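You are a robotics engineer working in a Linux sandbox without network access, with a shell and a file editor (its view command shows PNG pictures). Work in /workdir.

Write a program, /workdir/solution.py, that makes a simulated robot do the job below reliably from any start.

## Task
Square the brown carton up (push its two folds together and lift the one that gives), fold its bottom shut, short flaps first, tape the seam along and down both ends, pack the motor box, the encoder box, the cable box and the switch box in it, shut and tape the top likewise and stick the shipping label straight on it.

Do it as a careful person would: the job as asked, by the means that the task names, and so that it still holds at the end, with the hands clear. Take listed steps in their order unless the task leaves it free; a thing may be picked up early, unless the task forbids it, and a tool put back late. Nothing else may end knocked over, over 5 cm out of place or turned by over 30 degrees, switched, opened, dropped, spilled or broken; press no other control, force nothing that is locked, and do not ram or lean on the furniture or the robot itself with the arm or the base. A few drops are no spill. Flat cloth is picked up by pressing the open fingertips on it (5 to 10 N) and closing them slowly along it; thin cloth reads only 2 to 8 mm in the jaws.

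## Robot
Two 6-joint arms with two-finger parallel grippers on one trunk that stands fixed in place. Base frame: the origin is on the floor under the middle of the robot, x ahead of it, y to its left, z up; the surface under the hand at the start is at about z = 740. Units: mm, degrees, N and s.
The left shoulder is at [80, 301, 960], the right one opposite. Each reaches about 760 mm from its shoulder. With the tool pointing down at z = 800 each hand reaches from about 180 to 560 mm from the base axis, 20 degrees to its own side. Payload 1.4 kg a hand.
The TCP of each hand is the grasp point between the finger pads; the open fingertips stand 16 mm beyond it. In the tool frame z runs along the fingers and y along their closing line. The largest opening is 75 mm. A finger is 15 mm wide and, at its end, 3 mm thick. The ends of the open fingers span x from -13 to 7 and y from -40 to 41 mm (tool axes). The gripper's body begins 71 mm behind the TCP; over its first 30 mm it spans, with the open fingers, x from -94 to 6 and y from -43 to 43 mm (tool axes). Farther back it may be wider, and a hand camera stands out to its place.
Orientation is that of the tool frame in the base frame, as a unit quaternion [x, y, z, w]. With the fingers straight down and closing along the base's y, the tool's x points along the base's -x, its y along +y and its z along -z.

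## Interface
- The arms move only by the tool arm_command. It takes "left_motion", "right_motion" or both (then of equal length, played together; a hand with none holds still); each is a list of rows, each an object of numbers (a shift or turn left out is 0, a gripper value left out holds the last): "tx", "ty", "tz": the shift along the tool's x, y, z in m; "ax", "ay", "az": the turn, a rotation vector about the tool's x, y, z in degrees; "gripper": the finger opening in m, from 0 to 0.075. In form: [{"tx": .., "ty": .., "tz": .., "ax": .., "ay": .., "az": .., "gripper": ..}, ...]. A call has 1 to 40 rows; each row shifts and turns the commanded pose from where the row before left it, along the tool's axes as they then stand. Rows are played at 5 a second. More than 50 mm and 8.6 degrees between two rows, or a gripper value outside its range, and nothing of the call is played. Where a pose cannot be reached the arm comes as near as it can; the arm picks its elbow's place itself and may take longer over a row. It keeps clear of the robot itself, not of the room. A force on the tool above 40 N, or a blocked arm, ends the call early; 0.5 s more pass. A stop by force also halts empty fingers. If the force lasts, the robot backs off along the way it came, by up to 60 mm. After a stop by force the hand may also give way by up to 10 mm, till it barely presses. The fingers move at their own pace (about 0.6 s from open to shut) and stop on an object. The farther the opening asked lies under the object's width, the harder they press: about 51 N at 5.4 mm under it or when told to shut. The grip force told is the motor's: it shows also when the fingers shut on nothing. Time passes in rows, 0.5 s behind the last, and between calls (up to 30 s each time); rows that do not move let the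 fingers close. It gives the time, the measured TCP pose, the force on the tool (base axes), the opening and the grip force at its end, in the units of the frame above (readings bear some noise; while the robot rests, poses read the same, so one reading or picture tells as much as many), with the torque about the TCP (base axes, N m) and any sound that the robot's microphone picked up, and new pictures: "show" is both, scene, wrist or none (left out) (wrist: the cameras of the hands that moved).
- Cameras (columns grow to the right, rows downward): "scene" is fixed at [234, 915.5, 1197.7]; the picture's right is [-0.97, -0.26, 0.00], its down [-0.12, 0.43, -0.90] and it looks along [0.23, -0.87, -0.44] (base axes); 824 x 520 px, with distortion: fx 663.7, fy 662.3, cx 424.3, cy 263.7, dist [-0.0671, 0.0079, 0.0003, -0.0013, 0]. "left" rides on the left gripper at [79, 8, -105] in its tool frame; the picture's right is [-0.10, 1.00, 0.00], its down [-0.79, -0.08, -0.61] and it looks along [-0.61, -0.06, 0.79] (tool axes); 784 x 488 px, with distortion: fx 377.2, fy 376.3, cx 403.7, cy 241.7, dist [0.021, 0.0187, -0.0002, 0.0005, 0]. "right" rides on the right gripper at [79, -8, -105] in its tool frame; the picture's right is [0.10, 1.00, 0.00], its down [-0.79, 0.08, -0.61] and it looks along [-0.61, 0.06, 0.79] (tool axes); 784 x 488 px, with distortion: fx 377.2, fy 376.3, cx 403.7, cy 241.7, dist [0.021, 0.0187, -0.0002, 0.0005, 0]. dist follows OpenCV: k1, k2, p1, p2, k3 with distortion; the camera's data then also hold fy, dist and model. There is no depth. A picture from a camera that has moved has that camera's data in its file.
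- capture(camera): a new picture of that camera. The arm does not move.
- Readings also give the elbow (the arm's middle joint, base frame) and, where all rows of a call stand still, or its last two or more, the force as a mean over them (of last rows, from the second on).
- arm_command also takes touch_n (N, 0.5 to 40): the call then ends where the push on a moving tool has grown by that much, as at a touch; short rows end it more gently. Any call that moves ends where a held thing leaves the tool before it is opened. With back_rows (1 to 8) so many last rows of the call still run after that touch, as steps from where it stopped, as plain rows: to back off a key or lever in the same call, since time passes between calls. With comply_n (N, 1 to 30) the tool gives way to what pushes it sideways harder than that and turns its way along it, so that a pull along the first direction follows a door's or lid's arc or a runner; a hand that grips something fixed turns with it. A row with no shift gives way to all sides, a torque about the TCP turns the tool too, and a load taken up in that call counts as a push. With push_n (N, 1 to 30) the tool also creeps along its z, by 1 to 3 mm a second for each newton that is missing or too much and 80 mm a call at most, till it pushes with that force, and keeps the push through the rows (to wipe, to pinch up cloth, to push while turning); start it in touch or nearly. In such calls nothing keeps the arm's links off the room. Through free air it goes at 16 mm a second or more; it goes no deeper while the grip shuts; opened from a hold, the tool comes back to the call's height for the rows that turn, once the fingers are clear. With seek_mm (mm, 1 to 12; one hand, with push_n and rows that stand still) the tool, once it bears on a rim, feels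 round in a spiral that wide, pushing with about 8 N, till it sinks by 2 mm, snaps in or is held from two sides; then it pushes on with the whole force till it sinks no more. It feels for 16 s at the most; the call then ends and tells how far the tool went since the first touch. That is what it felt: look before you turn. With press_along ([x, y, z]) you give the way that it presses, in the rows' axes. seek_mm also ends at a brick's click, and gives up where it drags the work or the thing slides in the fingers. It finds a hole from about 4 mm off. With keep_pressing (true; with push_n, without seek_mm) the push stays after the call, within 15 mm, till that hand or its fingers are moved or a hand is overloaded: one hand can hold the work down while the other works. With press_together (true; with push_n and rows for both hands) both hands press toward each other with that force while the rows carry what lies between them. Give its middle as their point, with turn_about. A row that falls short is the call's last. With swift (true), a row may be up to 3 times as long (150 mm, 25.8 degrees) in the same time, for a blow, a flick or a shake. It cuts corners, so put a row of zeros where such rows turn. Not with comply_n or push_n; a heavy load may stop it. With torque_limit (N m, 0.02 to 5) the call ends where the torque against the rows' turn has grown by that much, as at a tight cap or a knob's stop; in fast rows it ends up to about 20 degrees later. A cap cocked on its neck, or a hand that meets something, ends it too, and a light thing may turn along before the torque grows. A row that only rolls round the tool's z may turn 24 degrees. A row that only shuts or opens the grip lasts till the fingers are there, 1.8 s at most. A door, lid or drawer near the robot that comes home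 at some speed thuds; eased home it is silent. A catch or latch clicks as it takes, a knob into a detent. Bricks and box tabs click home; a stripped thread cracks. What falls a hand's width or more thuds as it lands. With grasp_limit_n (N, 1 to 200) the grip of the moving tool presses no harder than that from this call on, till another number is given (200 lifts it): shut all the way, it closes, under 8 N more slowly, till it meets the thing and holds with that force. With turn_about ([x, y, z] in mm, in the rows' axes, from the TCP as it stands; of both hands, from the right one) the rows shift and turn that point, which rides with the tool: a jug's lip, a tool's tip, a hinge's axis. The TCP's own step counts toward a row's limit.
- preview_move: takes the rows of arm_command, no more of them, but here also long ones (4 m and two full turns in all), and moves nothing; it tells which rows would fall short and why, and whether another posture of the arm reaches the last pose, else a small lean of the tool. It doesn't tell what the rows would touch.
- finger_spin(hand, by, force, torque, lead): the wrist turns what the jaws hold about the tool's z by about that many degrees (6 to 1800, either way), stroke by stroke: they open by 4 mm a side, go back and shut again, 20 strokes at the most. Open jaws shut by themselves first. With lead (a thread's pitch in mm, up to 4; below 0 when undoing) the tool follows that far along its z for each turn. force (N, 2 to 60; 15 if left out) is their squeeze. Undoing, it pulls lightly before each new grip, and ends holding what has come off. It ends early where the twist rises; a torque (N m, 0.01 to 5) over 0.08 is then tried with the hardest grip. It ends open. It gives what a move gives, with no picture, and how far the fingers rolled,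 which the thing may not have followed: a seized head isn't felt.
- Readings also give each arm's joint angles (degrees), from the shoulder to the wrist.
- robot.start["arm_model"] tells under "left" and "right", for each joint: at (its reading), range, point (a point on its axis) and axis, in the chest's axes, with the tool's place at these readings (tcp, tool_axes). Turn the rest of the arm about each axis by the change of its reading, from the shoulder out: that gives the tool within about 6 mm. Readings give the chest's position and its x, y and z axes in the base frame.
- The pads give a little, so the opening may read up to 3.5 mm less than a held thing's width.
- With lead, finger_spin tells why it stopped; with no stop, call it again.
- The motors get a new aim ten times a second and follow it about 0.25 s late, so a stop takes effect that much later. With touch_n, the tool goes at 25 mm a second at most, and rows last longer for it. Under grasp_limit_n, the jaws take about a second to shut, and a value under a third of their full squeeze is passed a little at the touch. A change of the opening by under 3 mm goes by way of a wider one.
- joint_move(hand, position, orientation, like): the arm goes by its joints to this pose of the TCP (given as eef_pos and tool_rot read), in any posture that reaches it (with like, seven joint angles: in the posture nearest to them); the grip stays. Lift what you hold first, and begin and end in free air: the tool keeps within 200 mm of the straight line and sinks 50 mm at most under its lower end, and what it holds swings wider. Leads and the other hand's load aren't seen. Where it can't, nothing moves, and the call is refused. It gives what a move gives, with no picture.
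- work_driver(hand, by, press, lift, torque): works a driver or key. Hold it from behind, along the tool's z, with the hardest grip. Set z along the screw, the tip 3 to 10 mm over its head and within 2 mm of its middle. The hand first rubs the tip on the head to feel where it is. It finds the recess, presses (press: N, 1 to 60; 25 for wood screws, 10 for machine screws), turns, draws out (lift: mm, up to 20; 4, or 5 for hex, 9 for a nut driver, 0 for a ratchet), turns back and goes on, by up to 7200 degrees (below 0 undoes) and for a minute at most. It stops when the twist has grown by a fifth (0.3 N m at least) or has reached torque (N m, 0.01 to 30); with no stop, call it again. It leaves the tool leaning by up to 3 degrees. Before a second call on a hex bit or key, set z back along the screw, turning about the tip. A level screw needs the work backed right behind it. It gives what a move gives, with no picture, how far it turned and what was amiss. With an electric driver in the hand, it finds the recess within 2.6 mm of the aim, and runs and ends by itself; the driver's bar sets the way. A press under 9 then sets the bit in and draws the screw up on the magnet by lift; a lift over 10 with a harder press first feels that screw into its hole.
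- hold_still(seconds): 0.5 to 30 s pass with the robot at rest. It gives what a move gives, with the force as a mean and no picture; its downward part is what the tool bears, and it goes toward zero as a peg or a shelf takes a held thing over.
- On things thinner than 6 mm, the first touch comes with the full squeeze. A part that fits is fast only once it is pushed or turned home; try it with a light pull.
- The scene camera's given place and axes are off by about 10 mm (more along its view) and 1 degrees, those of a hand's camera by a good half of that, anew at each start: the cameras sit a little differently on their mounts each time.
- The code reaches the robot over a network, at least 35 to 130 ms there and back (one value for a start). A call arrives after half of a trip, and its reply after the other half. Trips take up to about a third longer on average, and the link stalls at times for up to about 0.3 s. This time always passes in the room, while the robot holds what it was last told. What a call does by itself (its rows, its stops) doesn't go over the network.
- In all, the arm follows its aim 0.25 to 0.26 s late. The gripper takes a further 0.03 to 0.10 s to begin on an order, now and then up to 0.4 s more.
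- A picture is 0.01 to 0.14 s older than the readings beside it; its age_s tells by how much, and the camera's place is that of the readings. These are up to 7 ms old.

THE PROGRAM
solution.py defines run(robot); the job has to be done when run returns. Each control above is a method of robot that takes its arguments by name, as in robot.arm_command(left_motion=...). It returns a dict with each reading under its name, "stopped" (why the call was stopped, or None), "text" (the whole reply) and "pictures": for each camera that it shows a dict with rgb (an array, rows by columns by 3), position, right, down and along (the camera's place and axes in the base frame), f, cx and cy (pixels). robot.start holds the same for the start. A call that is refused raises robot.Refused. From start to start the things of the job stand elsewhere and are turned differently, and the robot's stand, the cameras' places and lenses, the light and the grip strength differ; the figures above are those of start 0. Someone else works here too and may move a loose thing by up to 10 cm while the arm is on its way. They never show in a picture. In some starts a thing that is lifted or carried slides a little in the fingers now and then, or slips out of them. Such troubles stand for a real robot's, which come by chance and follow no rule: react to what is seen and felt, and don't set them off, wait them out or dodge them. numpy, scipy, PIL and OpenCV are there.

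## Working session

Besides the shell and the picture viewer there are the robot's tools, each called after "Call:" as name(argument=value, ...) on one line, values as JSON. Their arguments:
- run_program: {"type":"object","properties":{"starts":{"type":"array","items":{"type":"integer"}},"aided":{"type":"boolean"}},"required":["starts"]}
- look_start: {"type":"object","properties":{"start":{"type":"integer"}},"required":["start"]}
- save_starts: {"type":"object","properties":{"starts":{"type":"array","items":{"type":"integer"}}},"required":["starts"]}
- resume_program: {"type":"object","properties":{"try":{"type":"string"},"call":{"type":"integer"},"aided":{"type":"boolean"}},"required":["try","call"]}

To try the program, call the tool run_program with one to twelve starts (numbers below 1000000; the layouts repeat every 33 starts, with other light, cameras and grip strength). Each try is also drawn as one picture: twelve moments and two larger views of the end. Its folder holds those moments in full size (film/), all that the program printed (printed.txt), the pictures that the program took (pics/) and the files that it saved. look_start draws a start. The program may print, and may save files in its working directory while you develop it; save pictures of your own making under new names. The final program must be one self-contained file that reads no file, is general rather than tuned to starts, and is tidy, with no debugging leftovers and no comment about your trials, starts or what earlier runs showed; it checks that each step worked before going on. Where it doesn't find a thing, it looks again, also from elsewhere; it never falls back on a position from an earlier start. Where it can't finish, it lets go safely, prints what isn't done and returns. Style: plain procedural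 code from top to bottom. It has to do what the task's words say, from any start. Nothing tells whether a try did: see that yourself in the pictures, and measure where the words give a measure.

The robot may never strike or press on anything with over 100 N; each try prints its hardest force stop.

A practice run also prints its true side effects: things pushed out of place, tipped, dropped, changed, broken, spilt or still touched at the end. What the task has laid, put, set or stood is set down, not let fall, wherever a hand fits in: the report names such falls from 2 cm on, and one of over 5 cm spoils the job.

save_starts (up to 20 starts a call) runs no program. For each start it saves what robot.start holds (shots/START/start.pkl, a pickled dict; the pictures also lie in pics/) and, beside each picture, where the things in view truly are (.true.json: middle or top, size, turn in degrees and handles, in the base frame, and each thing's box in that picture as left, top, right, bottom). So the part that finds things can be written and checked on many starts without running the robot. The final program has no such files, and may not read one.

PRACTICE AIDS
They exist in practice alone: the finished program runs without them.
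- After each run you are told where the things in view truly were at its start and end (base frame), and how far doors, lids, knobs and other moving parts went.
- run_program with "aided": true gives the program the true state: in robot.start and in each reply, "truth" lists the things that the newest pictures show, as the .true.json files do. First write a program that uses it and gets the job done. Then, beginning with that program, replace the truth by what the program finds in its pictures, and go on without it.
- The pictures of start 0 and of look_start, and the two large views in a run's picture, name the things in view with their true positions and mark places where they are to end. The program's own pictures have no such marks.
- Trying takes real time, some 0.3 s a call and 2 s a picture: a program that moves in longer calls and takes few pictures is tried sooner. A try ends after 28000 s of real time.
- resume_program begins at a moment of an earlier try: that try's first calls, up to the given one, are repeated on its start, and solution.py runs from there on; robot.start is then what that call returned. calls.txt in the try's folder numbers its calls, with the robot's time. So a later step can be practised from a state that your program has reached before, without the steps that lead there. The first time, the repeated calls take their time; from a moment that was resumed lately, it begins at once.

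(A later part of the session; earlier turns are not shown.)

View /tmp/a.png

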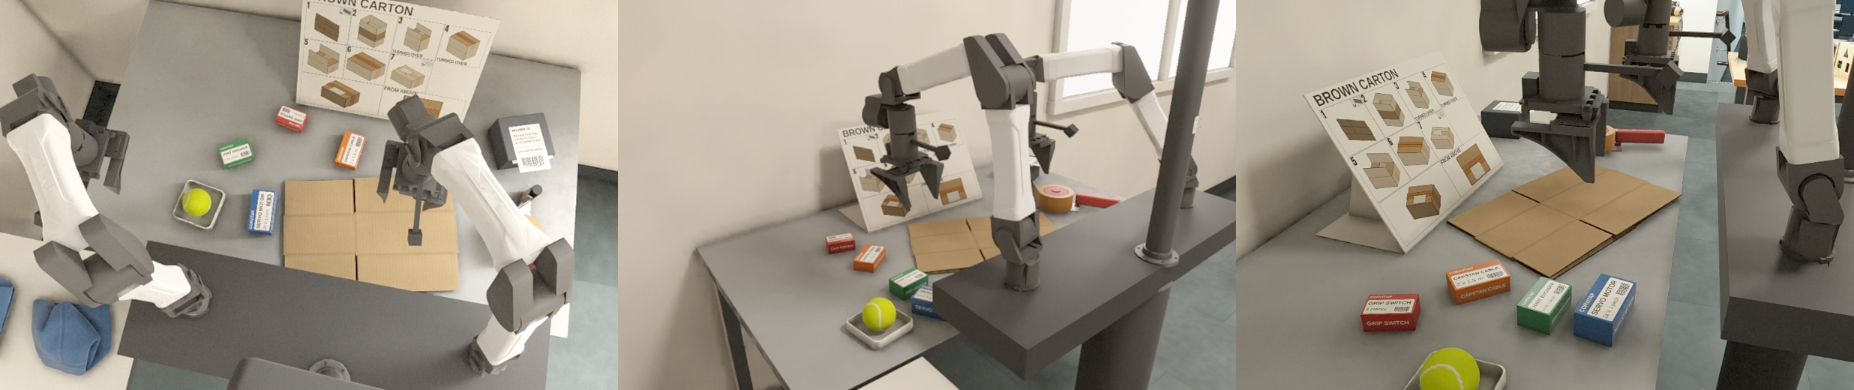

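```bash
cd /workdir; ls; wc -l src/*.py; cat src/motion.py
```

```text
__pycache__
exp
pics
runs
shots
solution.py
src
start0
tools
  138 src/boxes.py
  238 src/carton.py
  102 src/dev.py
   58 src/dev2.py
  381 src/motion.py
  102 src/tape.py
 1019 total
import numpy as np
import cv2
from scipy.optimize import least_squares
from scipy.spatial.transform import Rotation

# ---------------------------------------------------------------- geometry

X, Y, Z = np.eye(3)
DOWN = np.diag([-1.0, 1.0, -1.0])
TABLE = 740.0
SIDES = ("left", "right")
SIGN = {"left": 1.0, "right": -1.0}
OTHER = {"left": "right", "right": "left"}


class Failed(Exception):
    """A step of the job did not work and cannot be put right."""


def vec(*values):
    return np.array(values, float)


def unit(v):
    return v / np.linalg.norm(v)


def from_rotvec(degrees):
    return cv2.Rodrigues(np.radians(degrees))[0]


def turn(axis, degrees):
    return from_rotvec(axis * degrees)


def rotvec(R):
    return np.degrees(Rotation.from_matrix(R).as_rotvec())


def cross(a, b):
    return vec(a[1] * b[2] - a[2] * b[1], a[2] * b[0] - a[0] * b[2], a[0] * b[1] - a[1] * b[0])


def heading(degrees):
    return vec(np.cos(np.radians(degrees)), np.sin(np.radians(degrees)), 0)


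def bearing(v):
    return np.degrees(np.arctan2(v[1], v[0]))


def wrap(degrees, period=360.0):
    return (degrees + period / 2) % period - period / 2


def tool(along, camera_side):
    """Tool orientation with the fingers along one direction and the camera toward another."""
    z = unit(np.asarray(along, float))
    x = unit(camera_side - z * np.dot(camera_side, z))
    return np.column_stack([x, cross(z, x), z])


def leaning(azimuth, tilt, roll=0):
    """Tool orientation with the fingers tilted from straight down toward an azimuth, the camera under them."""
    return turn(Z, azimuth) @ turn(Y, -tilt) @ DOWN @ turn(Z, roll)


def shifted(pose, shift):
    return pose[0] + shift, pose[1]


def at(point, R, local=(0, 0, 13)):
    """The tool pose that puts a point given in the tool frame on a point of the room."""
    return np.asarray(point, float) - R @ np.asarray(local, float), R


# ---------------------------------------------------------------- arm model

SHOULDER = {"left": vec(60, 300, 960), "right": vec(60, -300, 960)}
UPPER_ARM, FOREARM, FOREARM_BEND, WRIST_LINK, HAND, TCP_OFFSET = 264.0, 252.2, 13.75, 74.0, 166.3, 44.0
FINGERTIP = vec(0, 0, 13)
JOINT_LOW = vec(-148, -88, 16, -88, -88, -118)
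JOINT_HIGH = vec(148, 118, 175, 88, 88, 118)
JOINT_STIFFNESS = vec(80, 80, 80, 10, 10, 10)  # N m per radian


def joints_for(side, p, R):
    """Azimuth, shoulder, elbow, pitch, yaw and roll for a tool pose; the elbow goes under its limit out of reach."""
    w = p - HAND * R[:, 2] - TCP_OFFSET * R[:, 0] - SHOULDER[side]
    azimuth = bearing(w)
    out, across, z = heading(azimuth), heading(azimuth + 90), R[:, 2]
    slope = (np.arctan2(z @ out, z[2]) + np.pi / 4) % (2 * np.pi) - np.pi / 4
    x0 = cross(across, np.sin(slope) * out + np.cos(slope) * Z)
    roll = np.arctan2(R[:, 0] @ cross(z, x0), R[:, 0] @ x0)
    a = w @ out - 20 - WRIST_LINK * np.sin(slope)
    b = w[2] - WRIST_LINK * np.cos(slope)
    c = (a * a + b * b - UPPER_ARM ** 2 - FOREARM ** 2) / (2 * UPPER_ARM * FOREARM)
    bend = np.arccos(np.clip(c, -1, 1))
    shoulder = np.degrees(np.arctan2(a, b) - np.arctan2(FOREARM * np.sin(bend), UPPER_ARM + FOREARM * np.cos(bend)))
    elbow = np.degrees(bend) + FOREARM_BEND
    return vec(azimuth, shoulder, elbow - 100 * max(c - 1, 0), np.degrees(slope) - shoulder - elbow,
               np.degrees(np.arcsin(np.clip(z @ across, -1, 1))), np.degrees(roll))


def pose_for(side, q):
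    def link(angle):
        return np.sin(np.radians(angle)) * heading(q[0]) + np.cos(np.radians(angle)) * Z

    slope = q[1] + q[2] + q[3]
    w = (SHOULDER[side] + 20 * heading(q[0]) + UPPER_ARM * link(q[1])
         + FOREARM * link(q[1] + q[2] - FOREARM_BEND) + WRIST_LINK * link(slope))
    R = turn(Z, q[0]) @ turn(Y, slope) @ turn(X, -q[4]) @ turn(Z, q[5])
    return w + HAND * R[:, 2] + TCP_OFFSET * R[:, 0], R


def margin(side, p, R):
    """Degrees that the tightest joint has left at a tool pose; negative out of reach."""
    q = joints_for(side, p, R) - state["offset"][side]
    return min((q - JOINT_LOW).min(), (JOINT_HIGH - q).min())


def give(side, q, push, local):
    """How far the joints give, in degrees, when a point of the tool pushes with a force."""
    places = [p + R @ local for p, R in (pose_for(side, q + step) for step in np.r_[np.zeros((1, 6)), 0.01 * np.eye(6)])]
    torques = (np.array(places[1:]) - places[0]) @ push / 1000 / np.radians(0.01)
    return np.degrees(torques / JOINT_STIFFNESS)


def pressing(side, pose, push, local=FINGERTIP):
    """The pose to ask of the soft arm so that it stands at this pose while a point of the tool pushes with a force."""
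    check_reach(side, [pose])
    q = joints_for(side, *pose)
    return pose_for(side, q + give(side, q, push, local))


# ---------------------------------------------------------------- motion

state = {"robot": None, "reading": None, "aim": {}, "sent": {}, "load": {side: None for side in SIDES},
         "offset": {side: np.zeros(6) for side in SIDES}, "carried": {side: [] for side in SIDES}, "room": {}}


def read_pose(side):
    r = state["reading"]
    return np.array(r[side + "_eef_pos"], float), Rotation.from_quat(r[side + "_tool_rot"]).as_matrix()


def read_joints(side):
    a, s = state["reading"][side + "_joint angles"], SIGN[side]
    return vec(-s * a[0], a[1], a[3], a[4], s * (a[5] - 90), -s * a[6])


def measured(side):
    """Where the tool truly is: the motors' readings, corrected by the calibrated joint offsets."""
    return pose_for(side, read_joints(side) + state["offset"][side])


def resync(side):
    state["aim"][side], state["sent"][side] = measured(side), read_pose(side)


def opening(side):
    return state["reading"][side + "_gripper_width"]


def force(side):
    r = state["reading"]
    return np.array(r.get(side + "_mean force", r[side + "_wrist_force"]), float)


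def aim(side):
    return state["aim"][side]


def begin(robot):
    state["robot"], state["reading"] = robot, robot.start
    for side in SIDES:
        state["offset"][side] = np.zeros(6)
        resync(side)


def between(a, b, t):
    return a[0] + t * (b[0] - a[0]), a[1] @ from_rotvec(t * rotvec(a[1].T @ b[1]))


def check_reach(side, poses):
    for p, R in poses:
        if margin(side, p, R) < -6:
            raise Failed(f"the {side} hand cannot reach {np.round(p)}")


def command_for(side, pose):
    """What to ask of the motors for a true tool pose, given the load in the hand and the joint offsets."""
    q = joints_for(side, *pose)
    if state["load"][side]:
        q = q + give(side, q, *state["load"][side])
    return pose_for(side, np.clip(q - state["offset"][side], JOINT_LOW, JOINT_HIGH))


def step_between(a, b):
    return np.r_[a[1].T @ (b[0] - a[0]) / 1000, rotvec(a[1].T @ b[1])]


def play(paths, grips=None, grip_at=0.0, **options):
    """Play one pose per row for each hand in paths; returns why the robot stopped, or None."""
    for side, path in paths.items():
        check_reach(side, path)
    rows = {side: [] for side in paths}
    for poses in zip(*paths.values()):
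        legs = {side: (state["sent"][side], command_for(side, pose)) for side, pose in zip(paths, poses)}
        steps = [step_between(*leg) for leg in legs.values()]
        parts = 1 + int(max(max(np.linalg.norm(s[:3]) / 0.0495, np.linalg.norm(s[3:]) / 8.5) for s in steps))
        for (side, (a, b)), pose in zip(legs.items(), poses):
            for k in range(parts):
                step = step_between(between(a, b, k / parts), between(a, b, (k + 1) / parts))
                rows[side].append(dict(zip(("tx", "ty", "tz", "ax", "ay", "az"), map(float, step))))
            state["aim"][side], state["sent"][side] = pose, b
    for side, width in (grips or {}).items():
        rows[side][int(grip_at * len(rows[side]))]["gripper"] = float(np.clip(width, 0, 75)) / 1000
    for first in range(0, len(rows[side]), 40):
        motions = {side + "_motion": rows[side][first:first + 40] for side in rows}
        state["reading"] = state["robot"].arm_command(**motions, **options)
        why = state["reading"]["stopped"] or ("out of reach" if "out of reach" in state["reading"]["text"] else None)
        if why:
            for side in paths:
                resync(side)
            return why
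    return None


def move(speed=200, spin=39, grips=None, **arguments):
    """Move hands in straight lines through their waypoints, in step; speed in mm/s, spin in degrees/s."""
    ways = {side: arguments.pop(side) for side in SIDES if side in arguments}
    ways = {side: [aim(side)] + (way if isinstance(way, list) else [way]) for side, way in ways.items()}
    paths = {side: [] for side in ways}
    for k in range(1, max(map(len, ways.values()))):
        legs = {side: (way[min(k - 1, len(way) - 1)], way[min(k, len(way) - 1)]) for side, way in ways.items()}
        seconds = max(max(np.linalg.norm(b[0] - a[0]) / speed, np.linalg.norm(rotvec(a[1].T @ b[1])) / spin)
                      for a, b in legs.values())
        count = max(1, int(np.ceil(seconds * 5)))
        for side, (a, b) in legs.items():
            paths[side] += [between(a, b, (i + 1) / count) for i in range(count)]
    return play(paths, grips, **arguments)


def grip(rows=1, **widths):
    options = {key: widths.pop(key) for key in list(widths) if key not in SIDES}
    return play({side: [aim(side)] * rows for side in widths}, widths, **options)


def both(poses):
    """Waypoints for move, from a list of poses by hand."""
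    return {side: [pose[side] for pose in poses] for side in poses[0]}


def wait(seconds):
    state["reading"] = state["robot"].hold_still(seconds=seconds)


def tip(side, local=FINGERTIP):
    p, R = measured(side)
    return p + R @ local


def picture(camera):
    return state["robot"].capture(camera=camera)["pictures"][camera]


# ---------------------------------------------------------------- free paths
# Arms, hands and what they carry are sets of balls (x, y, z, radius); the things in the room are upright blocks.

FINGER_BALLS = [(-4, 0, 6, 10), (-3, 3, -12, 11), (-26, 3, -14, 11), (-4, 6, -32, 13), (-26, 6, -32, 13), (-46, 6, -34, 12),
                (-6, 8, -54, 15), (-36, 8, -54, 15), (-64, 8, -55, 14)]
HAND_BALLS = ([(x, y, -86, 21) for x in (-10, -44, -78) for y in (-27, 0, 27)] + [(-44, 0, z, 33) for z in (-120, -150, -180)]
              + [(84, 0, -112, 28), (50, 0, -120, 11), (20, 0, -127, 11)])
FIXTURES = {"table": (vec(500, 0, 0), 0, 600, 900, TABLE), "platform": (vec(0, 0, 0), 0, 156, 220, 890)}


def body(side, joints, widths):
    """The balls of one arm for each row of joint angles and finger openings."""
    a = np.radians(joints)
    slope = a[:, 1] + a[:, 2] + a[:, 3]

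    def link(angle):
        return np.column_stack([np.sin(angle) * np.cos(a[:, 0]), np.sin(angle) * np.sin(a[:, 0]), np.cos(angle)])

    shoulder = SHOULDER[side] + 20 * link(np.full(len(a), np.pi / 2))
    elbow = shoulder + UPPER_ARM * link(a[:, 1])
    bend = elbow + FOREARM * link(a[:, 1] + a[:, 2] - np.radians(FOREARM_BEND))
    wrist = bend + WRIST_LINK * link(slope)
    links = ([shoulder + t * (elbow - shoulder) for t in (0.25, 0.5, 0.75, 1)]
             + [bend - back * link(a[:, 1] + a[:, 2]) for back in range(0, 246, 35)]
             + [(bend + wrist) / 2] + [wrist + out * link(slope - np.pi / 2) for out in (0, 25, 50, 72)])
    R = (Rotation.from_euler("ZYX", np.column_stack([a[:, 0], slope, -a[:, 4]])) * Rotation.from_rotvec(a[:, 5:] * Z)).as_matrix()
    hand = np.array([(x, s * y, z, r) for x, y, z, r in FINGER_BALLS for s in (1, -1)] + HAND_BALLS + state["carried"][side], float)
    spread = np.r_[np.tile((0.5, -0.5), len(FINGER_BALLS)), np.zeros(len(hand) - 2 * len(FINGER_BALLS))]
    local = hand[:, :3] + vec(TCP_OFFSET, 0, HAND) + np.outer(widths, spread)[..., None] * Y
    placed = wrist[:, None] + local @ R.transpose(0, 2, 1)
    return np.concatenate([placed, np.stack(links, 1)], 1), np.r_[hand[:, 3], [38] * 13, [33] * 4]


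def room_gaps(points, radii, ignore=()):
    """For each row of balls, how far it stays from each thing in the room."""
    gaps = []
    blocks = [block for name, block in {**FIXTURES, **state["room"]}.items() if name not in ignore]
    for middle, yaw, half_length, half_width, top in blocks:
        d = points - middle
        over = np.stack([abs(d @ heading(yaw)) - half_length, abs(d @ heading(yaw + 90)) - half_width, points[..., 2] - top])
        gaps.append((np.linalg.norm(np.maximum(over, 0), axis=0) + np.minimum(over.max(0), 0) - radii).min(1))
    return np.column_stack(gaps)


def fits(side, poses, width, ignore=(), gap=-2.0):
    """Whether a hand reaches all these poses without touching anything but the things named."""
    if any(margin(side, *pose) < 2 for pose in poses):
        return False
    joints = np.array([joints_for(side, *pose) for pose in poses])
    return room_gaps(*body(side, joints, np.full(len(poses), width)), ignore).min() > gap


def gaps_along(joints, widths, moving):
    bodies = {side: body(side, joints[side], widths[side]) for side in SIDES}
    (a, ra), (b, rb) = bodies.values()
    squares = (a * a).sum(2)[:, :, None] + (b * b).sum(2)[:, None] - 2 * a @ b.transpose(0, 2, 1)
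    between_arms = (np.sqrt(np.maximum(squares, 0)) - ra[:, None] - rb).min((1, 2))
    return np.column_stack([between_arms] + [room_gaps(*bodies[side]) for side in moving])


def free_path(ends, widths, moving, clearance=24.0):
    """Joint angles from start to goal for both arms, bent by a random search till they clear the room and each other."""
    t = np.linspace(0, 1, 41)
    waves = np.sin(np.pi * np.outer(t, (1, 2, 3)))

    def path(bends):
        joints = {side: a + np.outer(t, b - a) for side, (a, b) in ends.items()}
        for side, bend in zip(moving, bends):
            low, high = JOINT_LOW + state["offset"][side] + 1, JOINT_HIGH + state["offset"][side] - 1
            joints[side] = np.clip(joints[side] + waves @ bend, np.minimum(low, joints[side]), np.maximum(high, joints[side]))
        return joints

    bends = np.zeros((len(moving), 3, 6))
    gaps = gaps_along(path(bends), widths, moving)
    needed = np.minimum(clearance, np.minimum(gaps[0] - 2 + 60 * t[:, None], gaps[-1] - 2 + 60 * (1 - t[:, None])))

    def judge(bends):
        joints = path(bends)
        lack = np.maximum(needed - gaps_along(joints, widths, moving), 0)
        return lack.sum() + 0.03 * sum(np.linalg.norm(np.diff(joints[side], axis=0), axis=1).sum() for side in moving), lack.max()

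    (best, lack), random, spare = judge(bends), np.random.default_rng(0), 0
    for _ in range(2500):
        if lack < 1 and spare <= 0:
            break
        trial = bends * random.choice((1, 1, 0.9)) + (random.normal(size=bends.shape) * random.choice((2, 6, 18))
                                                      * (random.random(bends.shape) < 0.3) / vec(1, 2, 3)[:, None])
        spare = 80 if lack >= 1 else spare - 1
        cost, trial_lack = judge(trial)
        if cost < best:
            bends, best, lack = trial, cost, trial_lack
    if lack > clearance - 4:
        raise Failed("no free path for the arms")
    return path(bends)


def swing(grips=None, **goals):
    """Move hands to their goals on a path that keeps clear of everything."""
    for side, goal in goals.items():
        check_reach(side, [goal])
    starts = {side: joints_for(side, *(aim(side) if side in goals else measured(side))) for side in SIDES}
    ends = {side: (starts[side], joints_for(side, *goals[side]) if side in goals else starts[side]) for side in SIDES}
    widths = {side: (opening(side), (grips or {}).get(side, opening(side))) for side in SIDES}
    widths = {side: np.repeat((a, max(a, b), b), (12, 25, 4)) for side, (a, b) in widths.items()}
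    joints = free_path(ends, widths, list(goals))
    ways = {side: [pose_for(side, q) for q in joints[side][1:-1]] + [goals[side]] for side in goals}
    paths, last = {side: [] for side in ways}, {side: aim(side) for side in ways}
    for k in range(40):
        steps = [step_between(last[side], way[min(k + 1, 39)]) for side, way in ways.items()]
        if k == 39 or any(np.linalg.norm(s[:3]) > 0.046 or np.linalg.norm(s[3:]) > 8 for s in steps):
            for side, way in ways.items():
                paths[side].append(way[k])
                last[side] = way[k]
    return play(paths, grips, grip_at=0.35)
```

```bash
cd /workdir; cat src/carton.py
```

```text
# ---------------------------------------------------------------- squaring and moving the carton

LONG, WIDE, WALL, FLAP = 240.0, 170.0, 101.0, 85.0  # from fold to fold
SQUARE_YAW, TAPING_YAW = -90.0, -37.0
WALL_MIDDLE = {"lying": 829.0, "inverted": 876.0, "upright": 794.0}
REST = {"left": (vec(290, 330, 1040), leaning(-25, 25)), "right": (vec(290, -330, 1040), leaning(25, 25))}


def axes_of(yaw):
    """Level directions along the carton's length (to the robot's right) and across it (away from the robot)."""
    return heading(yaw), heading(yaw + 90)


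def rest(*sides):
    swing(**{side: REST[side] for side in sides or SIDES})


def squeeze_poses(fold, yaw, angle, push, straddle=False):
    """Both hands on the carton's two folds, with the short walls raised to an angle; fold is the left one."""
    u, _ = axes_of(yaw)
    corner = fold + LONG * u + WIDE * (np.cos(np.radians(angle)) * u + np.sin(np.radians(angle)) * Z)
    along = unit(corner - fold)
    rise = np.clip((angle - 15) / 45, 0, 1)
    frame = turn(Z, yaw + 90)
    left = at(fold - (3 + 2 * rise) * u + (7 * rise - 5) * Z, frame @ turn(X, -12 - 24 * rise) @ DOWN)
    if straddle:
        outer = vec(0, -37.5, 14)
        spot = corner + (6 - 10 * np.clip((90 - angle) / 20, 0, 1)) * u - 15 * Z
        right = pressing("right", at(spot, frame @ turn(X, 20) @ leaning(0, 25), outer), -push * along, outer)
    else:
        spot = corner + 6 * u - (9 + 6 * rise) * Z
        right = pressing("right", at(spot, frame @ turn(X, 5 + 10 * rise) @ DOWN), -push * along)
    return {"left": pressing("left", left, push * along - Z), "right": right}


def opening_push(angle):
    return min(22.0, 4.0 / np.sin(np.radians(angle)))


def crack_open(middle, yaw):
    """Push the two folds of the flat carton together and lift the right one, which gives."""
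    u, _ = axes_of(yaw)
    fold = middle - (LONG + WIDE) / 2 * u + 4 * Z
    touch = squeeze_poses(fold, yaw, 1.4, 0)
    apart = {side: shifted(touch[side], -9 * SIGN[side] * u) for side in SIDES}
    swing(grips={"left": 0, "right": 0}, **{side: shifted(apart[side], 110 * Z) for side in SIDES})
    move(**{side: shifted(apart[side], 14 * Z) for side in SIDES})
    move(speed=30, **{side: shifted(apart[side], -3 * Z) for side in SIDES})
    move(speed=50, **squeeze_poses(fold, yaw, 1.4, 6))
    move(speed=70, **both([squeeze_poses(fold, yaw, angle, push) for angle, push in ((7.5, 6), (7.5, 22))]))
    return fold


def raise_walls(fold, yaw, station):
    """Raise the short walls while sliding the carton to the station, and bend them past square so that they stay."""
    goal = station - LONG / 2 * heading(SQUARE_YAW) + 4 * Z

    def on_the_way(angle):
        return (fold + (goal - fold) * np.clip((angle - 20) / 60, 0, 1),
                yaw + (SQUARE_YAW - yaw) * np.clip((angle - 45) / 45, 0, 1), angle, opening_push(angle))

    move(speed=80, **both([squeeze_poses(*on_the_way(angle)) for angle in (9, 11, 14, 17, 20, *range(25, 91, 5))]))
    dev('arc')
    wait(2)
    back = [squeeze_poses(goal, SQUARE_YAW, angle, push) for angle, push in ((70, 1.5), (50, 0.5), (35, 0), (20, 0))]
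    move(speed=150, **both(back))
    dev('back')
    seat = squeeze_poses(goal, SQUARE_YAW, 30, 0, True)
    move(right=[shifted(aim("right"), vec(0, -15, 60)), shifted(seat["right"], vec(0, -15, 80))])
    grip(2, right=75)
    move(speed=100, right=shifted(seat["right"], vec(0, -10, 0)))
    dev('seat')
    move(speed=120, **both([squeeze_poses(goal, SQUARE_YAW, angle, 3, True) for angle in (35, 45, 55, 65, 75, 85, 94)]))
    dev('94')

    def on_top(angle, down, along=0.0):
        u, inner = heading(SQUARE_YAW), vec(0, 39, 14)
        spot = goal + (LONG - 68) * u + WIDE * (np.cos(np.radians(angle)) * u + np.sin(np.radians(angle)) * Z) + 3 * Z
        R = turn(X, np.interp(angle, (94, 125), (20, 3))) @ leaning(0, 25)
        return pressing("right", at(spot, R, inner), -down * Z - along * u, inner)

    move(speed=60, right=on_top(94, 7, 2))
    move(left=[shifted(aim("left"), vec(0, 30, 50)), shifted(aim("left"), vec(0, 130, 150))])
    dev('top')
    move(speed=100, right=[on_top(100, 7, 1.5), on_top(110, 6.5, 0.5), on_top(120, 5), on_top(128, 5), on_top(135, 5)])
    dev('135')
    wait(3)
    move(speed=100, right=[on_top(125, 2), on_top(112, 1), on_top(100, 0), shifted(on_top(90, 0), 50 * Z)])


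def wall_hold(side, point, yaw, spread, pitch, gap=0.0, push=0.0):
    """Open fingertips on a short wall; the fingers are spread from its normal and pitched about it."""
    u, v = axes_of(yaw)
    n, a, b, ends = SIGN[side] * u, np.radians(spread), np.radians(pitch), vec(7, 0, 14)
    R = tool(np.cos(a) * n + np.sin(a) * (np.cos(b) * v - np.sin(b) * Z), n)
    return pressing(side, at(point - (LONG / 2 + 4 + gap) * n, R, ends), push * (n + 0.1 * Z), ends)


def quarter_turn(middle, yaw, station, before, after, below, ahead, grasp):
    """Take the carton by its short walls and roll it away from the robot by 90 degrees, onto the station.

    below and ahead tell how far it reaches from its walls' middle, grasp where it is held (ahead, up)."""
    def hold(t, lift=0.0, gap=0.0, push=0.0, ease=0.0):
        a, heading_now = np.radians(90 * t), yaw + (SQUARE_YAW - yaw) * t
        point = middle + (station - middle) * t + (below * np.cos(a) + ahead * np.sin(a) + lift) * Z
        point = point + turn(heading(heading_now), -90 * t) @ (grasp[0] * heading(heading_now + 90) + grasp[1] * Z)
        spread = 34 + 14 * t * (after == "upright")
        return {side: wall_hold(side, point, heading_now, spread, 30 + 90 * t - ease, gap, push) for side in SIDES}

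    swing(grips={"left": 75, "right": 75}, **hold(0, 60, 55))
    move(**hold(0, 0, 28))
    move(speed=60, **hold(0, push=6))
    dev('held')
    move(speed=120, spin=30, **both([hold(t, 22, push=6) for t in np.linspace(0, 1, 13)]))
    move(speed=40, **hold(1, -3, push=6))
    dev('down')
    move(speed=80, **both([hold(1, 0, 25), hold(1, 25, 55, ease=15), hold(1, 90, 90, ease=45)]))


def slide(middle, yaw, goal, goal_yaw, height, drag=0.7):
    """Slide the standing carton to another place and heading between two closed fingertips."""
    def hold(t, gap=0.0, push=0.0):
        u, v = axes_of(yaw + (goal_yaw - yaw) * t)
        poses = {}
        for side, spread, pitch, roll in (("left", 55, 95, 90), ("right", 62, 42, -60)):
            n, a, b = SIGN[side] * u, np.radians(spread), np.radians(pitch)
            R = tool(np.cos(a) * n + np.sin(a) * (np.cos(b) * v - np.sin(b) * Z), n) @ turn(Z, roll)
            spot = middle + (goal - middle) * t + (height - TABLE) * Z - (LONG / 2 + 6 + gap) * n
            poses[side] = pressing(side, at(spot, R), push * n - (t > 0) * (push > 0) * drag * SIGN[side] * np.sign(goal_yaw - yaw) * v)
        return poses

    swing(grips={"left": 0, "right": 0}, **hold(0, 28))
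    move(speed=60, **hold(0, push=6))
    move(speed=90, spin=25, **both([hold(t, push=6) for t in np.linspace(0, 1, 9)[1:]]))
    dev('slid')
    move(speed=80, **hold(1, 26))


# ---------------------------------------------------------------- flaps

def on_flap(hinge, inward, angle, radius, gap):
    """A point off the outer face of a flap that is bent in by an angle, and that face's normal."""
    a = np.radians(angle)
    normal = np.sin(a) * Z - np.cos(a) * inward
    return hinge + radius * (np.sin(a) * inward + np.cos(a) * Z) + gap * normal, normal


def bending(angle):
    """The share of its full resistance that a flap puts up at an angle."""
    return min(1.0, (angle + 2) / 17)


def fold_short_flaps(middle, yaw, top, farthest):
    """Bend both short flaps in past level and hold them there, so that they spring back to about level."""
    u, _ = axes_of(yaw)

    def hands(angle, push=0.0, radius=58, gap=8):
        poses, tilt = {}, np.radians(np.interp(angle, (90, 150), (30, 16)))
        for side in SIDES:
            n = SIGN[side] * u
            spot, normal = on_flap(middle + (top - 6.5 - TABLE) * Z - LONG / 2 * n, n, angle, radius, gap)
            poses[side] = pressing(side, at(spot, tool(np.sin(tilt) * n - np.cos(tilt) * Z, -n), (-3, 0, 13)), -push * normal)
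        return poses

    swing(grips={"left": 0, "right": 0}, **hands(0, radius=85, gap=65))
    move(**hands(0, gap=22))
    move(speed=100, **both([hands(angle, 4.3 * bending(angle)) for angle in (0, *np.linspace(15, farthest, 10))]))
    dev('short')
    wait(5)
    move(speed=120, **both([hands(angle) for angle in np.linspace(farthest - 20, 70, 4)] + [hands(45, radius=75, gap=35)]))
    move(**{side: shifted(aim(side), vec(0, 90 * SIGN[side], 30)) for side in SIDES})


def fold_top_short_flaps(middle, yaw):
    """The packed carton stands firm, so the left hand bends one short flap after the other, as far as the boxes allow."""
    u, _ = axes_of(yaw)
    for inward, tilts in ((-u, (46, 30, 26)), (u, (22, 26, 18))):
        def hand(angle, push=0.0, radius=60, gap=8):
            tilt = np.interp(angle, (0, 80, 125), tilts)
            hooked = 22 * max(0, np.sin(np.radians(tilt - angle))) * (inward @ u < 0)
            spot, normal = on_flap(middle + (841.5 - TABLE) * Z - LONG / 2 * inward, inward, angle, radius, gap + hooked)
            return pressing("left", at(spot, leaning(yaw, tilt), (-3, 0, 13)), -push * normal)

        swing(left=shifted(hand(0, gap=20), 75 * Z), grips={"left": 0})
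        move(speed=130, left=hand(0, gap=20))
        dev('pre')
        move(speed=100, left=[hand(angle, 4.3 * bending(angle)) for angle in (0, *np.linspace(12, 125, 9))])
        dev('short')
        wait(5)
        move(speed=130, left=[hand(angle) for angle in (105, 88, 70)] + [shifted(hand(60), 110 * Z)])
        dev('rest')


def near_flap_pose(middle, yaw, top, angle, push=0.0, along=10, radius=62, gap=5, extra=0.0):
    u, v = axes_of(yaw)
    spot, normal = on_flap(middle + (top - 2.5 - TABLE) * Z + along * u - 86.5 * v, v, angle, radius, gap)
    return pressing("right", at(spot, leaning(yaw + 100, 40, 40)), extra * v - push * normal)


def far_flap_pose(middle, yaw, top, angle, push=0.0, along=-45, radius=66, gap=3, width=44):
    """The left hand astride the far flap: the pad of its outer finger bends it, the other lands on the near flap."""
    u, v = axes_of(yaw)
    spot, normal = on_flap(middle + (top - 2.5 - TABLE) * Z + along * u + 86.5 * v, -v, angle, radius, gap)
    return pressing("left", at(spot - width / 2 * v, leaning(yaw, 40)), -push * normal)


def fold_long_flaps(middle, yaw, top):
    """Shut the near flap against a brace on the far one, then the far one; the left hand stays to hold both."""
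    u, v = axes_of(yaw)

    def near(angle, push=0.0, **how):
        return near_flap_pose(middle, yaw, top, angle, push, **how)

    def far(angle, push=0.0, **how):
        return far_flap_pose(middle, yaw, top, angle, push, **how)

    def brace(push=0.0, radius=45, gap=3):
        return far(0, push, along=10, radius=radius, gap=gap, width=60)

    swing(grips={"left": 60, "right": 0}, left=brace(radius=135, gap=22), right=near(0, radius=100, gap=50))
    move(left=brace(gap=22), right=near(0, gap=20))
    dev('pre')
    angles = (0, 8, 16, 24, 32, 40, 50, 60, 70)
    move(speed=60, left=[brace(7 * bending(a) * np.cos(np.radians(a + 12))) for a in angles],
         right=[near(a, 7.5 * bending(a)) for a in angles])
    dev('near70')
    move(speed=60, left=[brace(0.7)] * 2, right=[near(80, 9, along=12, gap=3), near(90, 18, along=14, gap=2)])
    dev('near90')
    move(speed=120, left=[far(0, along=10, gap=10), far(0, gap=10)], grips={"left": 44})
    angles = (0, 8, 16, 26, 38, 50, 65, 80)
    move(speed=70, left=[far(a, 8 * bending(a)) for a in angles],
         right=[near(90, 18, along=14, gap=2, extra=8 * bending(a) * np.cos(np.radians(a))) for a in angles])
    dev('far80')
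    move(speed=60, left=far(90, 20, gap=2))
    off = near(90, along=14, gap=2)
    move(speed=150, right=[off, shifted(off, 40 * Z - 20 * v), shifted(off, 70 * Z - 150 * v)])
```

```bash
cd /workdir; cat src/tape.py src/boxes.py
```

```text
# ---------------------------------------------------------------- tape gun
# The gun's own frame has its origin in the middle of the handle, x toward the roller and z up as it lies.

GUN_GRASP = vec(45, 0, -9)
TOOL_IN_GUN = turn(Y, -12) @ np.diag([1.0, -1.0, -1.0])
ROLLER = TOOL_IN_GUN.T @ (vec(235, -33.5, 0) - GUN_GRASP)
GUN_WEIGHT = (4.2 * Z, TOOL_IN_GUN.T @ (vec(110, 5, -3) - GUN_GRASP))
GUN_BALLS = [(*TOOL_IN_GUN.T @ (vec(x, y, z) - GUN_GRASP), r) for x, y, z, r in
             [(x, 0, 0, 18) for x in (-45, -15, 75, 195)] + [(230, -28, z, 18) for z in (-14, 14)]
             + [(133 + x, 25.5 + y, 0, 32) for x in (-20, 20) for y in (-20, 20)]]


def shift_gun(handle, yaw, goal, goal_yaw):
    """Move and turn the gun as it lies on the table."""
    def over(place, angle, height):
        return place + 10 * heading(angle) + height * Z, tool(-Z, -heading(angle))

    swing(right=over(handle, yaw, 130), grips={"right": 66})
    move(speed=130, right=[over(handle, yaw, 45), over(handle, yaw, 26)])
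    grip(right=0)
    state["load"]["right"] = (4.2 * Z, vec(-100, 0, 0))
    move(speed=110, spin=33, right=[over(handle, yaw, 34), over(goal, goal_yaw, 34), over(goal, goal_yaw, 28)])
    state["load"]["right"] = None
    move(right=over(goal, goal_yaw, 26))
    grip(right=66)
    move(right=over(goal, goal_yaw, 130))


def lying_gun_pose(handle, yaw, lift=0.0):
    frame = turn(Z, yaw)
    return handle + (29 + lift) * Z + frame @ GUN_GRASP, frame @ TOOL_IN_GUN


def take_gun(handle, yaw):
    swing(right=lying_gun_pose(handle, yaw, 110), grips={"right": 60})
    move(speed=120, right=[lying_gun_pose(handle, yaw, 20), lying_gun_pose(handle, yaw, -2)])
    grip(right=0)
    state["load"]["right"], state["carried"]["right"] = GUN_WEIGHT, GUN_BALLS
    move(speed=120, right=lying_gun_pose(handle, yaw, 170))


def lay_gun_down(handle, yaw):
    swing(right=lying_gun_pose(handle, yaw, 170))
    move(speed=120, right=lying_gun_pose(handle, yaw, 16))
    move(speed=40, right=lying_gun_pose(handle, yaw, -1))
    state["load"]["right"], state["carried"]["right"] = None, []
    move(right=lying_gun_pose(handle, yaw, -2))
    grip(right=60)
    move(right=lying_gun_pose(handle, yaw, 110))


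def roller_pose(middle, yaw, top, along, height, lean, forward=0.0, down=0.0):
    """The gun upright over the seam, its roller so far along it from the middle and above the top, pushing."""
    t, a = -heading(yaw), np.radians(lean)
    x, y = -np.cos(a) * Z - np.sin(a) * t, np.sin(a) * Z - np.cos(a) * t
    R = np.column_stack([x, y, cross(x, y)]) @ TOOL_IN_GUN
    return pressing("right", at(middle + along * t + (top + height - TABLE) * Z, R, ROLLER), forward * t - down * Z, ROLLER)


def lay_tape(middle, yaw, top):
    """Roll one strip up the right wall, along the seam and down the left wall, while the left hand holds the flaps."""
    u, v = axes_of(yaw)

    def roll(*points, speed=50):
        move(speed=speed, right=[roller_pose(middle, yaw, top, *point) for point in points])
        spot = tip("right", ROLLER)
        dev_roll(points[-1], middle, yaw, top)
        return (middle - spot) @ u, spot[2] - top

    def steady(push=0.0, lift=0.0, aside=0.0):
        spot = middle + (top + 2 + lift - TABLE) * Z - 30 * u + (28 + aside) * v
        return pressing("left", at(spot, leaning(-90, 55, -42)), -push * (Z + 0.2 * u))

    swing(right=roller_pose(middle, yaw, top, -185, 40, 0))
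    _, height = roll((-170, -62, 0), speed=130)
    wall, _ = roll((-136, -124 - height, 0, 7), speed=60)
    _, height = roll((wall, -30, 0, 7, -0.5))
    roll((wall, -37 - height, 0, 7, -0.5))
    dev('tape_up')
    along, _ = roll((wall - 6, -5, 0), (wall - 6, 22, 2), (wall + 11, 24, 4), speed=80)
    roll((2 * (wall + 9) - along, 12, 4, 0, 8))
    dev('tape_over')
    roll((-10, 12, 10, 0, 8), speed=60)
    dev('tape_half')
    off = far_flap_pose(middle, yaw, top, 90, gap=2)
    move(speed=100, left=[off, shifted(off, 20 * Z - 20 * u)])
    move(left=steady(lift=30, aside=75), grips={"left": 0})
    along, _ = roll((40, 12, 25, 0, 8), (95, 12, 38, 0, 8), speed=70)
    move(left=steady(lift=18))
    move(speed=60, left=steady(20))
    roll((95 + wall + 245 - along, 12, 42, 0, 8))
    dev('tape_edge')
    _, height = roll((wall + 247, 14, 44), (wall + 259, 22, 46), (wall + 280, 18, 50), (wall + 280, -14, 55), speed=80)
    roll((wall + 270, -30 - height, 55, -7))
    dev('tape_wall')
    roll((wall + 270, -66, 55, -7))
    dev('tape_end')
    roll((wall + 272, -60, 55), (165, -60, 46), (195, -60, 35), (235, -58, 23), speed=100)
    dev('tape_cut')
    move(left=[steady(), steady(lift=40, aside=40)])


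# ---------------------------------------------------------------- boxes

BOX_SIZE = {"motor box": (100, 55, 40), "encoder box": (75, 50, 35), "cable box": (85, 52, 28), "switch box": (70, 45, 30)}
# The hand only just fits between the flaps, so each box is held in its own way: the tilt of the fingers and how far
# the box's middle lies beyond the TCP. Its slot is where the middle ends, along and across the carton.
PACKING_GRASP = {"motor box": (15, -38), "cable box": (15, -31), "switch box": (28, 19), "encoder box": (28, 18)}
PACKING_SLOT = {"motor box": (-24, -34), "cable box": (-17, 35), "switch box": (80, -35), "encoder box": (78, 35)}
OTHER_GRASPS = [(tilt, 0) for tilt in (0, 15, 28)] + [(tilt, 16) for tilt in (28, 38, 46)]
FLOOR = TABLE + 8
HANDY = vec(400, 330, TABLE)


def note_box(name, middle, yaw):
    length, width, height = BOX_SIZE[name]
    state["room"][name] = (middle, yaw, length / 2, width / 2, TABLE + height)


def box_pose(name, middle, azimuth, grasp, lift=0.0):
    tilt, beyond = grasp
    return middle - beyond * heading(azimuth) + (max(23, BOX_SIZE[name][2] - 14) + lift) * Z, leaning(azimuth, tilt)


def box_balls(name, middle, yaw):
    length, width, height = BOX_SIZE[name]
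    return np.array([middle + a * (length / 2 - 14) * heading(yaw) + b * (width / 2 - 14) * heading(yaw + 90) + height / 2 * Z
                     for a in (-1, 0, 1) for b in (-1, 1)])


def box_gap(name, middle, yaw):
    """How far a box at this place would be from the other things."""
    return room_gaps(box_balls(name, middle, yaw)[None], 17, (name, "table")).min()


def can_grasp(name, middle, azimuth, grasp):
    return fits("left", [box_pose(name, middle, azimuth, grasp, lift) for lift in (0, 50)], BOX_SIZE[name][1] + 16, (name,))


def grasp_azimuth(name, middle, yaw, grasp):
    """The way along the box in which the fingers can lean for this grasp, or None."""
    ways = [azimuth for azimuth in (yaw, yaw + 180) if can_grasp(name, middle, azimuth, grasp)]
    return max(ways, key=lambda azimuth: margin("left", *box_pose(name, middle, azimuth, grasp)), default=None)


def pick_box(name, azimuth, grasp):
    middle, width = state["room"][name][0], BOX_SIZE[name][1]
    swing(left=box_pose(name, middle, azimuth, grasp, 50), grips={"left": min(75, width + 24)})
    move(speed=90, left=box_pose(name, middle, azimuth, grasp))
    grip(left=width - 8)
    dev('grasped')
    p, R = aim("left")
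    state["carried"]["left"] = [(*R.T @ (ball - p), 18) for ball in box_balls(name, middle, azimuth)]
    del state["room"][name]
    move(speed=120, left=box_pose(name, middle, azimuth, grasp, 50))


def let_go_of_box(name):
    grip(left=BOX_SIZE[name][1] + 11)
    state["carried"]["left"] = []


def carry_box(name, azimuth, grasp, goal, goal_azimuth):
    pick_box(name, azimuth, grasp)
    swing(left=box_pose(name, goal, goal_azimuth, grasp, 50))
    move(speed=90, left=box_pose(name, goal, goal_azimuth, grasp, -2))
    let_go_of_box(name)
    note_box(name, goal, goal_azimuth)
    move(speed=120, left=box_pose(name, goal, goal_azimuth, grasp, 50))


def drag_pose(name, middle, roll, lift=0.0):
    """The closed fingertips on a box's top, tilted no more than the distance calls for."""
    out = middle - SHOULDER["left"]
    tilt = np.interp(np.hypot(*out[:2]), (430, 600, 730), (10, 42, 66))
    R = leaning(bearing(out), tilt, roll)
    return at(middle + (BOX_SIZE[name][2] + lift) * Z, R, (5 if R[2, 0] < 0 else -11, 0, 15))


def drag_box(name, goal, roll):
    middle, yaw = state["room"][name][:2]
    way = unit(goal - middle)

    def on_top(t, lift=0.0, push=0.0, pull=0.0):
        return pressing("left", drag_pose(name, middle + t * (goal - middle) - 11 * way, roll, lift), pull * way - push * Z)

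    swing(left=on_top(0, 35), grips={"left": 0})
    move(speed=60, left=[on_top(0, -6), on_top(0, 0, 7)])
    dev('pressed')
    move(speed=80, left=[on_top(t, 0, 7, 3.5) for t in np.linspace(0.1, 1, 6)])
    dev('dragged')
    move(speed=120, left=[on_top(1), on_top(1, 35)])
    note_box(name, goal, yaw)


def pack_box(name, azimuth, middle, yaw):
    """Lower a box into its slot; the hand passes the flaps' edges in the middle of the opening."""
    (u, v), grasp, (along, across) = axes_of(yaw), PACKING_GRASP[name], PACKING_SLOT[name]
    slot = box_pose(name, middle + along * u + across * v, yaw, grasp, FLOOR - TABLE - 2)

    def in_opening(height, tilt, aside=0.0):
        return middle + (4.5 + 1.68 * tilt) * u + aside * v + (height - TABLE) * Z, leaning(yaw, tilt)

    way_in = [shifted(in_opening(985, grasp[0] + 6), -16 * u), in_opening(910, grasp[0]), in_opening(850, grasp[0], 0.5 * across), shifted(slot, 44 * Z), slot]
    pick_box(name, azimuth, grasp)
    swing(left=way_in[0])
    dev('above')
    move(speed=110, left=way_in[1:-1])
    move(speed=60, left=slot)
    dev('in')
    let_go_of_box(name)
    move(speed=140, left=way_in[-2::-1])


def bring_nearer(name, allowed):
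    """Carry a box to an allowed spot from where it can be packed, or else drag it on; False if neither is possible."""
    middle, yaw = state["room"][name][:2]
    spots = [vec(x, y, TABLE) for x in range(250, 600, 25) for y in range(200, 540, 25)]
    spots = sorted(filter(allowed, spots), key=lambda spot: np.linalg.norm(spot - HANDY))
    for grasp in OTHER_GRASPS:
        azimuth = grasp_azimuth(name, middle, yaw, grasp)
        for spot in spots if azimuth is not None else ():
            for way in (0, -30, 30, -60, 60, -90, 90):
                if (box_gap(name, spot, way) > 28 and can_grasp(name, spot, way, grasp)
                        and grasp_azimuth(name, spot, way, PACKING_GRASP[name]) is not None):
                    carry_box(name, azimuth, grasp, spot, way)
                    return True
    goals = [middle + length * heading(way) for way in range(0, 360, 15) for length in range(40, 241, 25)]
    goals = [goal for goal in goals if np.linalg.norm(goal - HANDY) < np.linalg.norm(middle - HANDY) - 25]
    least = min(box_gap(name, middle, yaw) - 1, 10)
    for goal in sorted(goals, key=lambda goal: np.linalg.norm(goal - HANDY) + 0.5 * np.linalg.norm(goal - middle)):
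        way = [middle + t * (goal - middle) for t in np.linspace(0, 1, 9)]
        if box_gap(name, goal, yaw) > 20 and all(box_gap(name, place, yaw) > least for place in way):
            for roll in (0, 50, -50, 90, -90):
                if fits("left", [drag_pose(name, place, roll) for place in way], 0, (name,), 6):
                    drag_box(name, goal, roll)
                    return True
    return False
```

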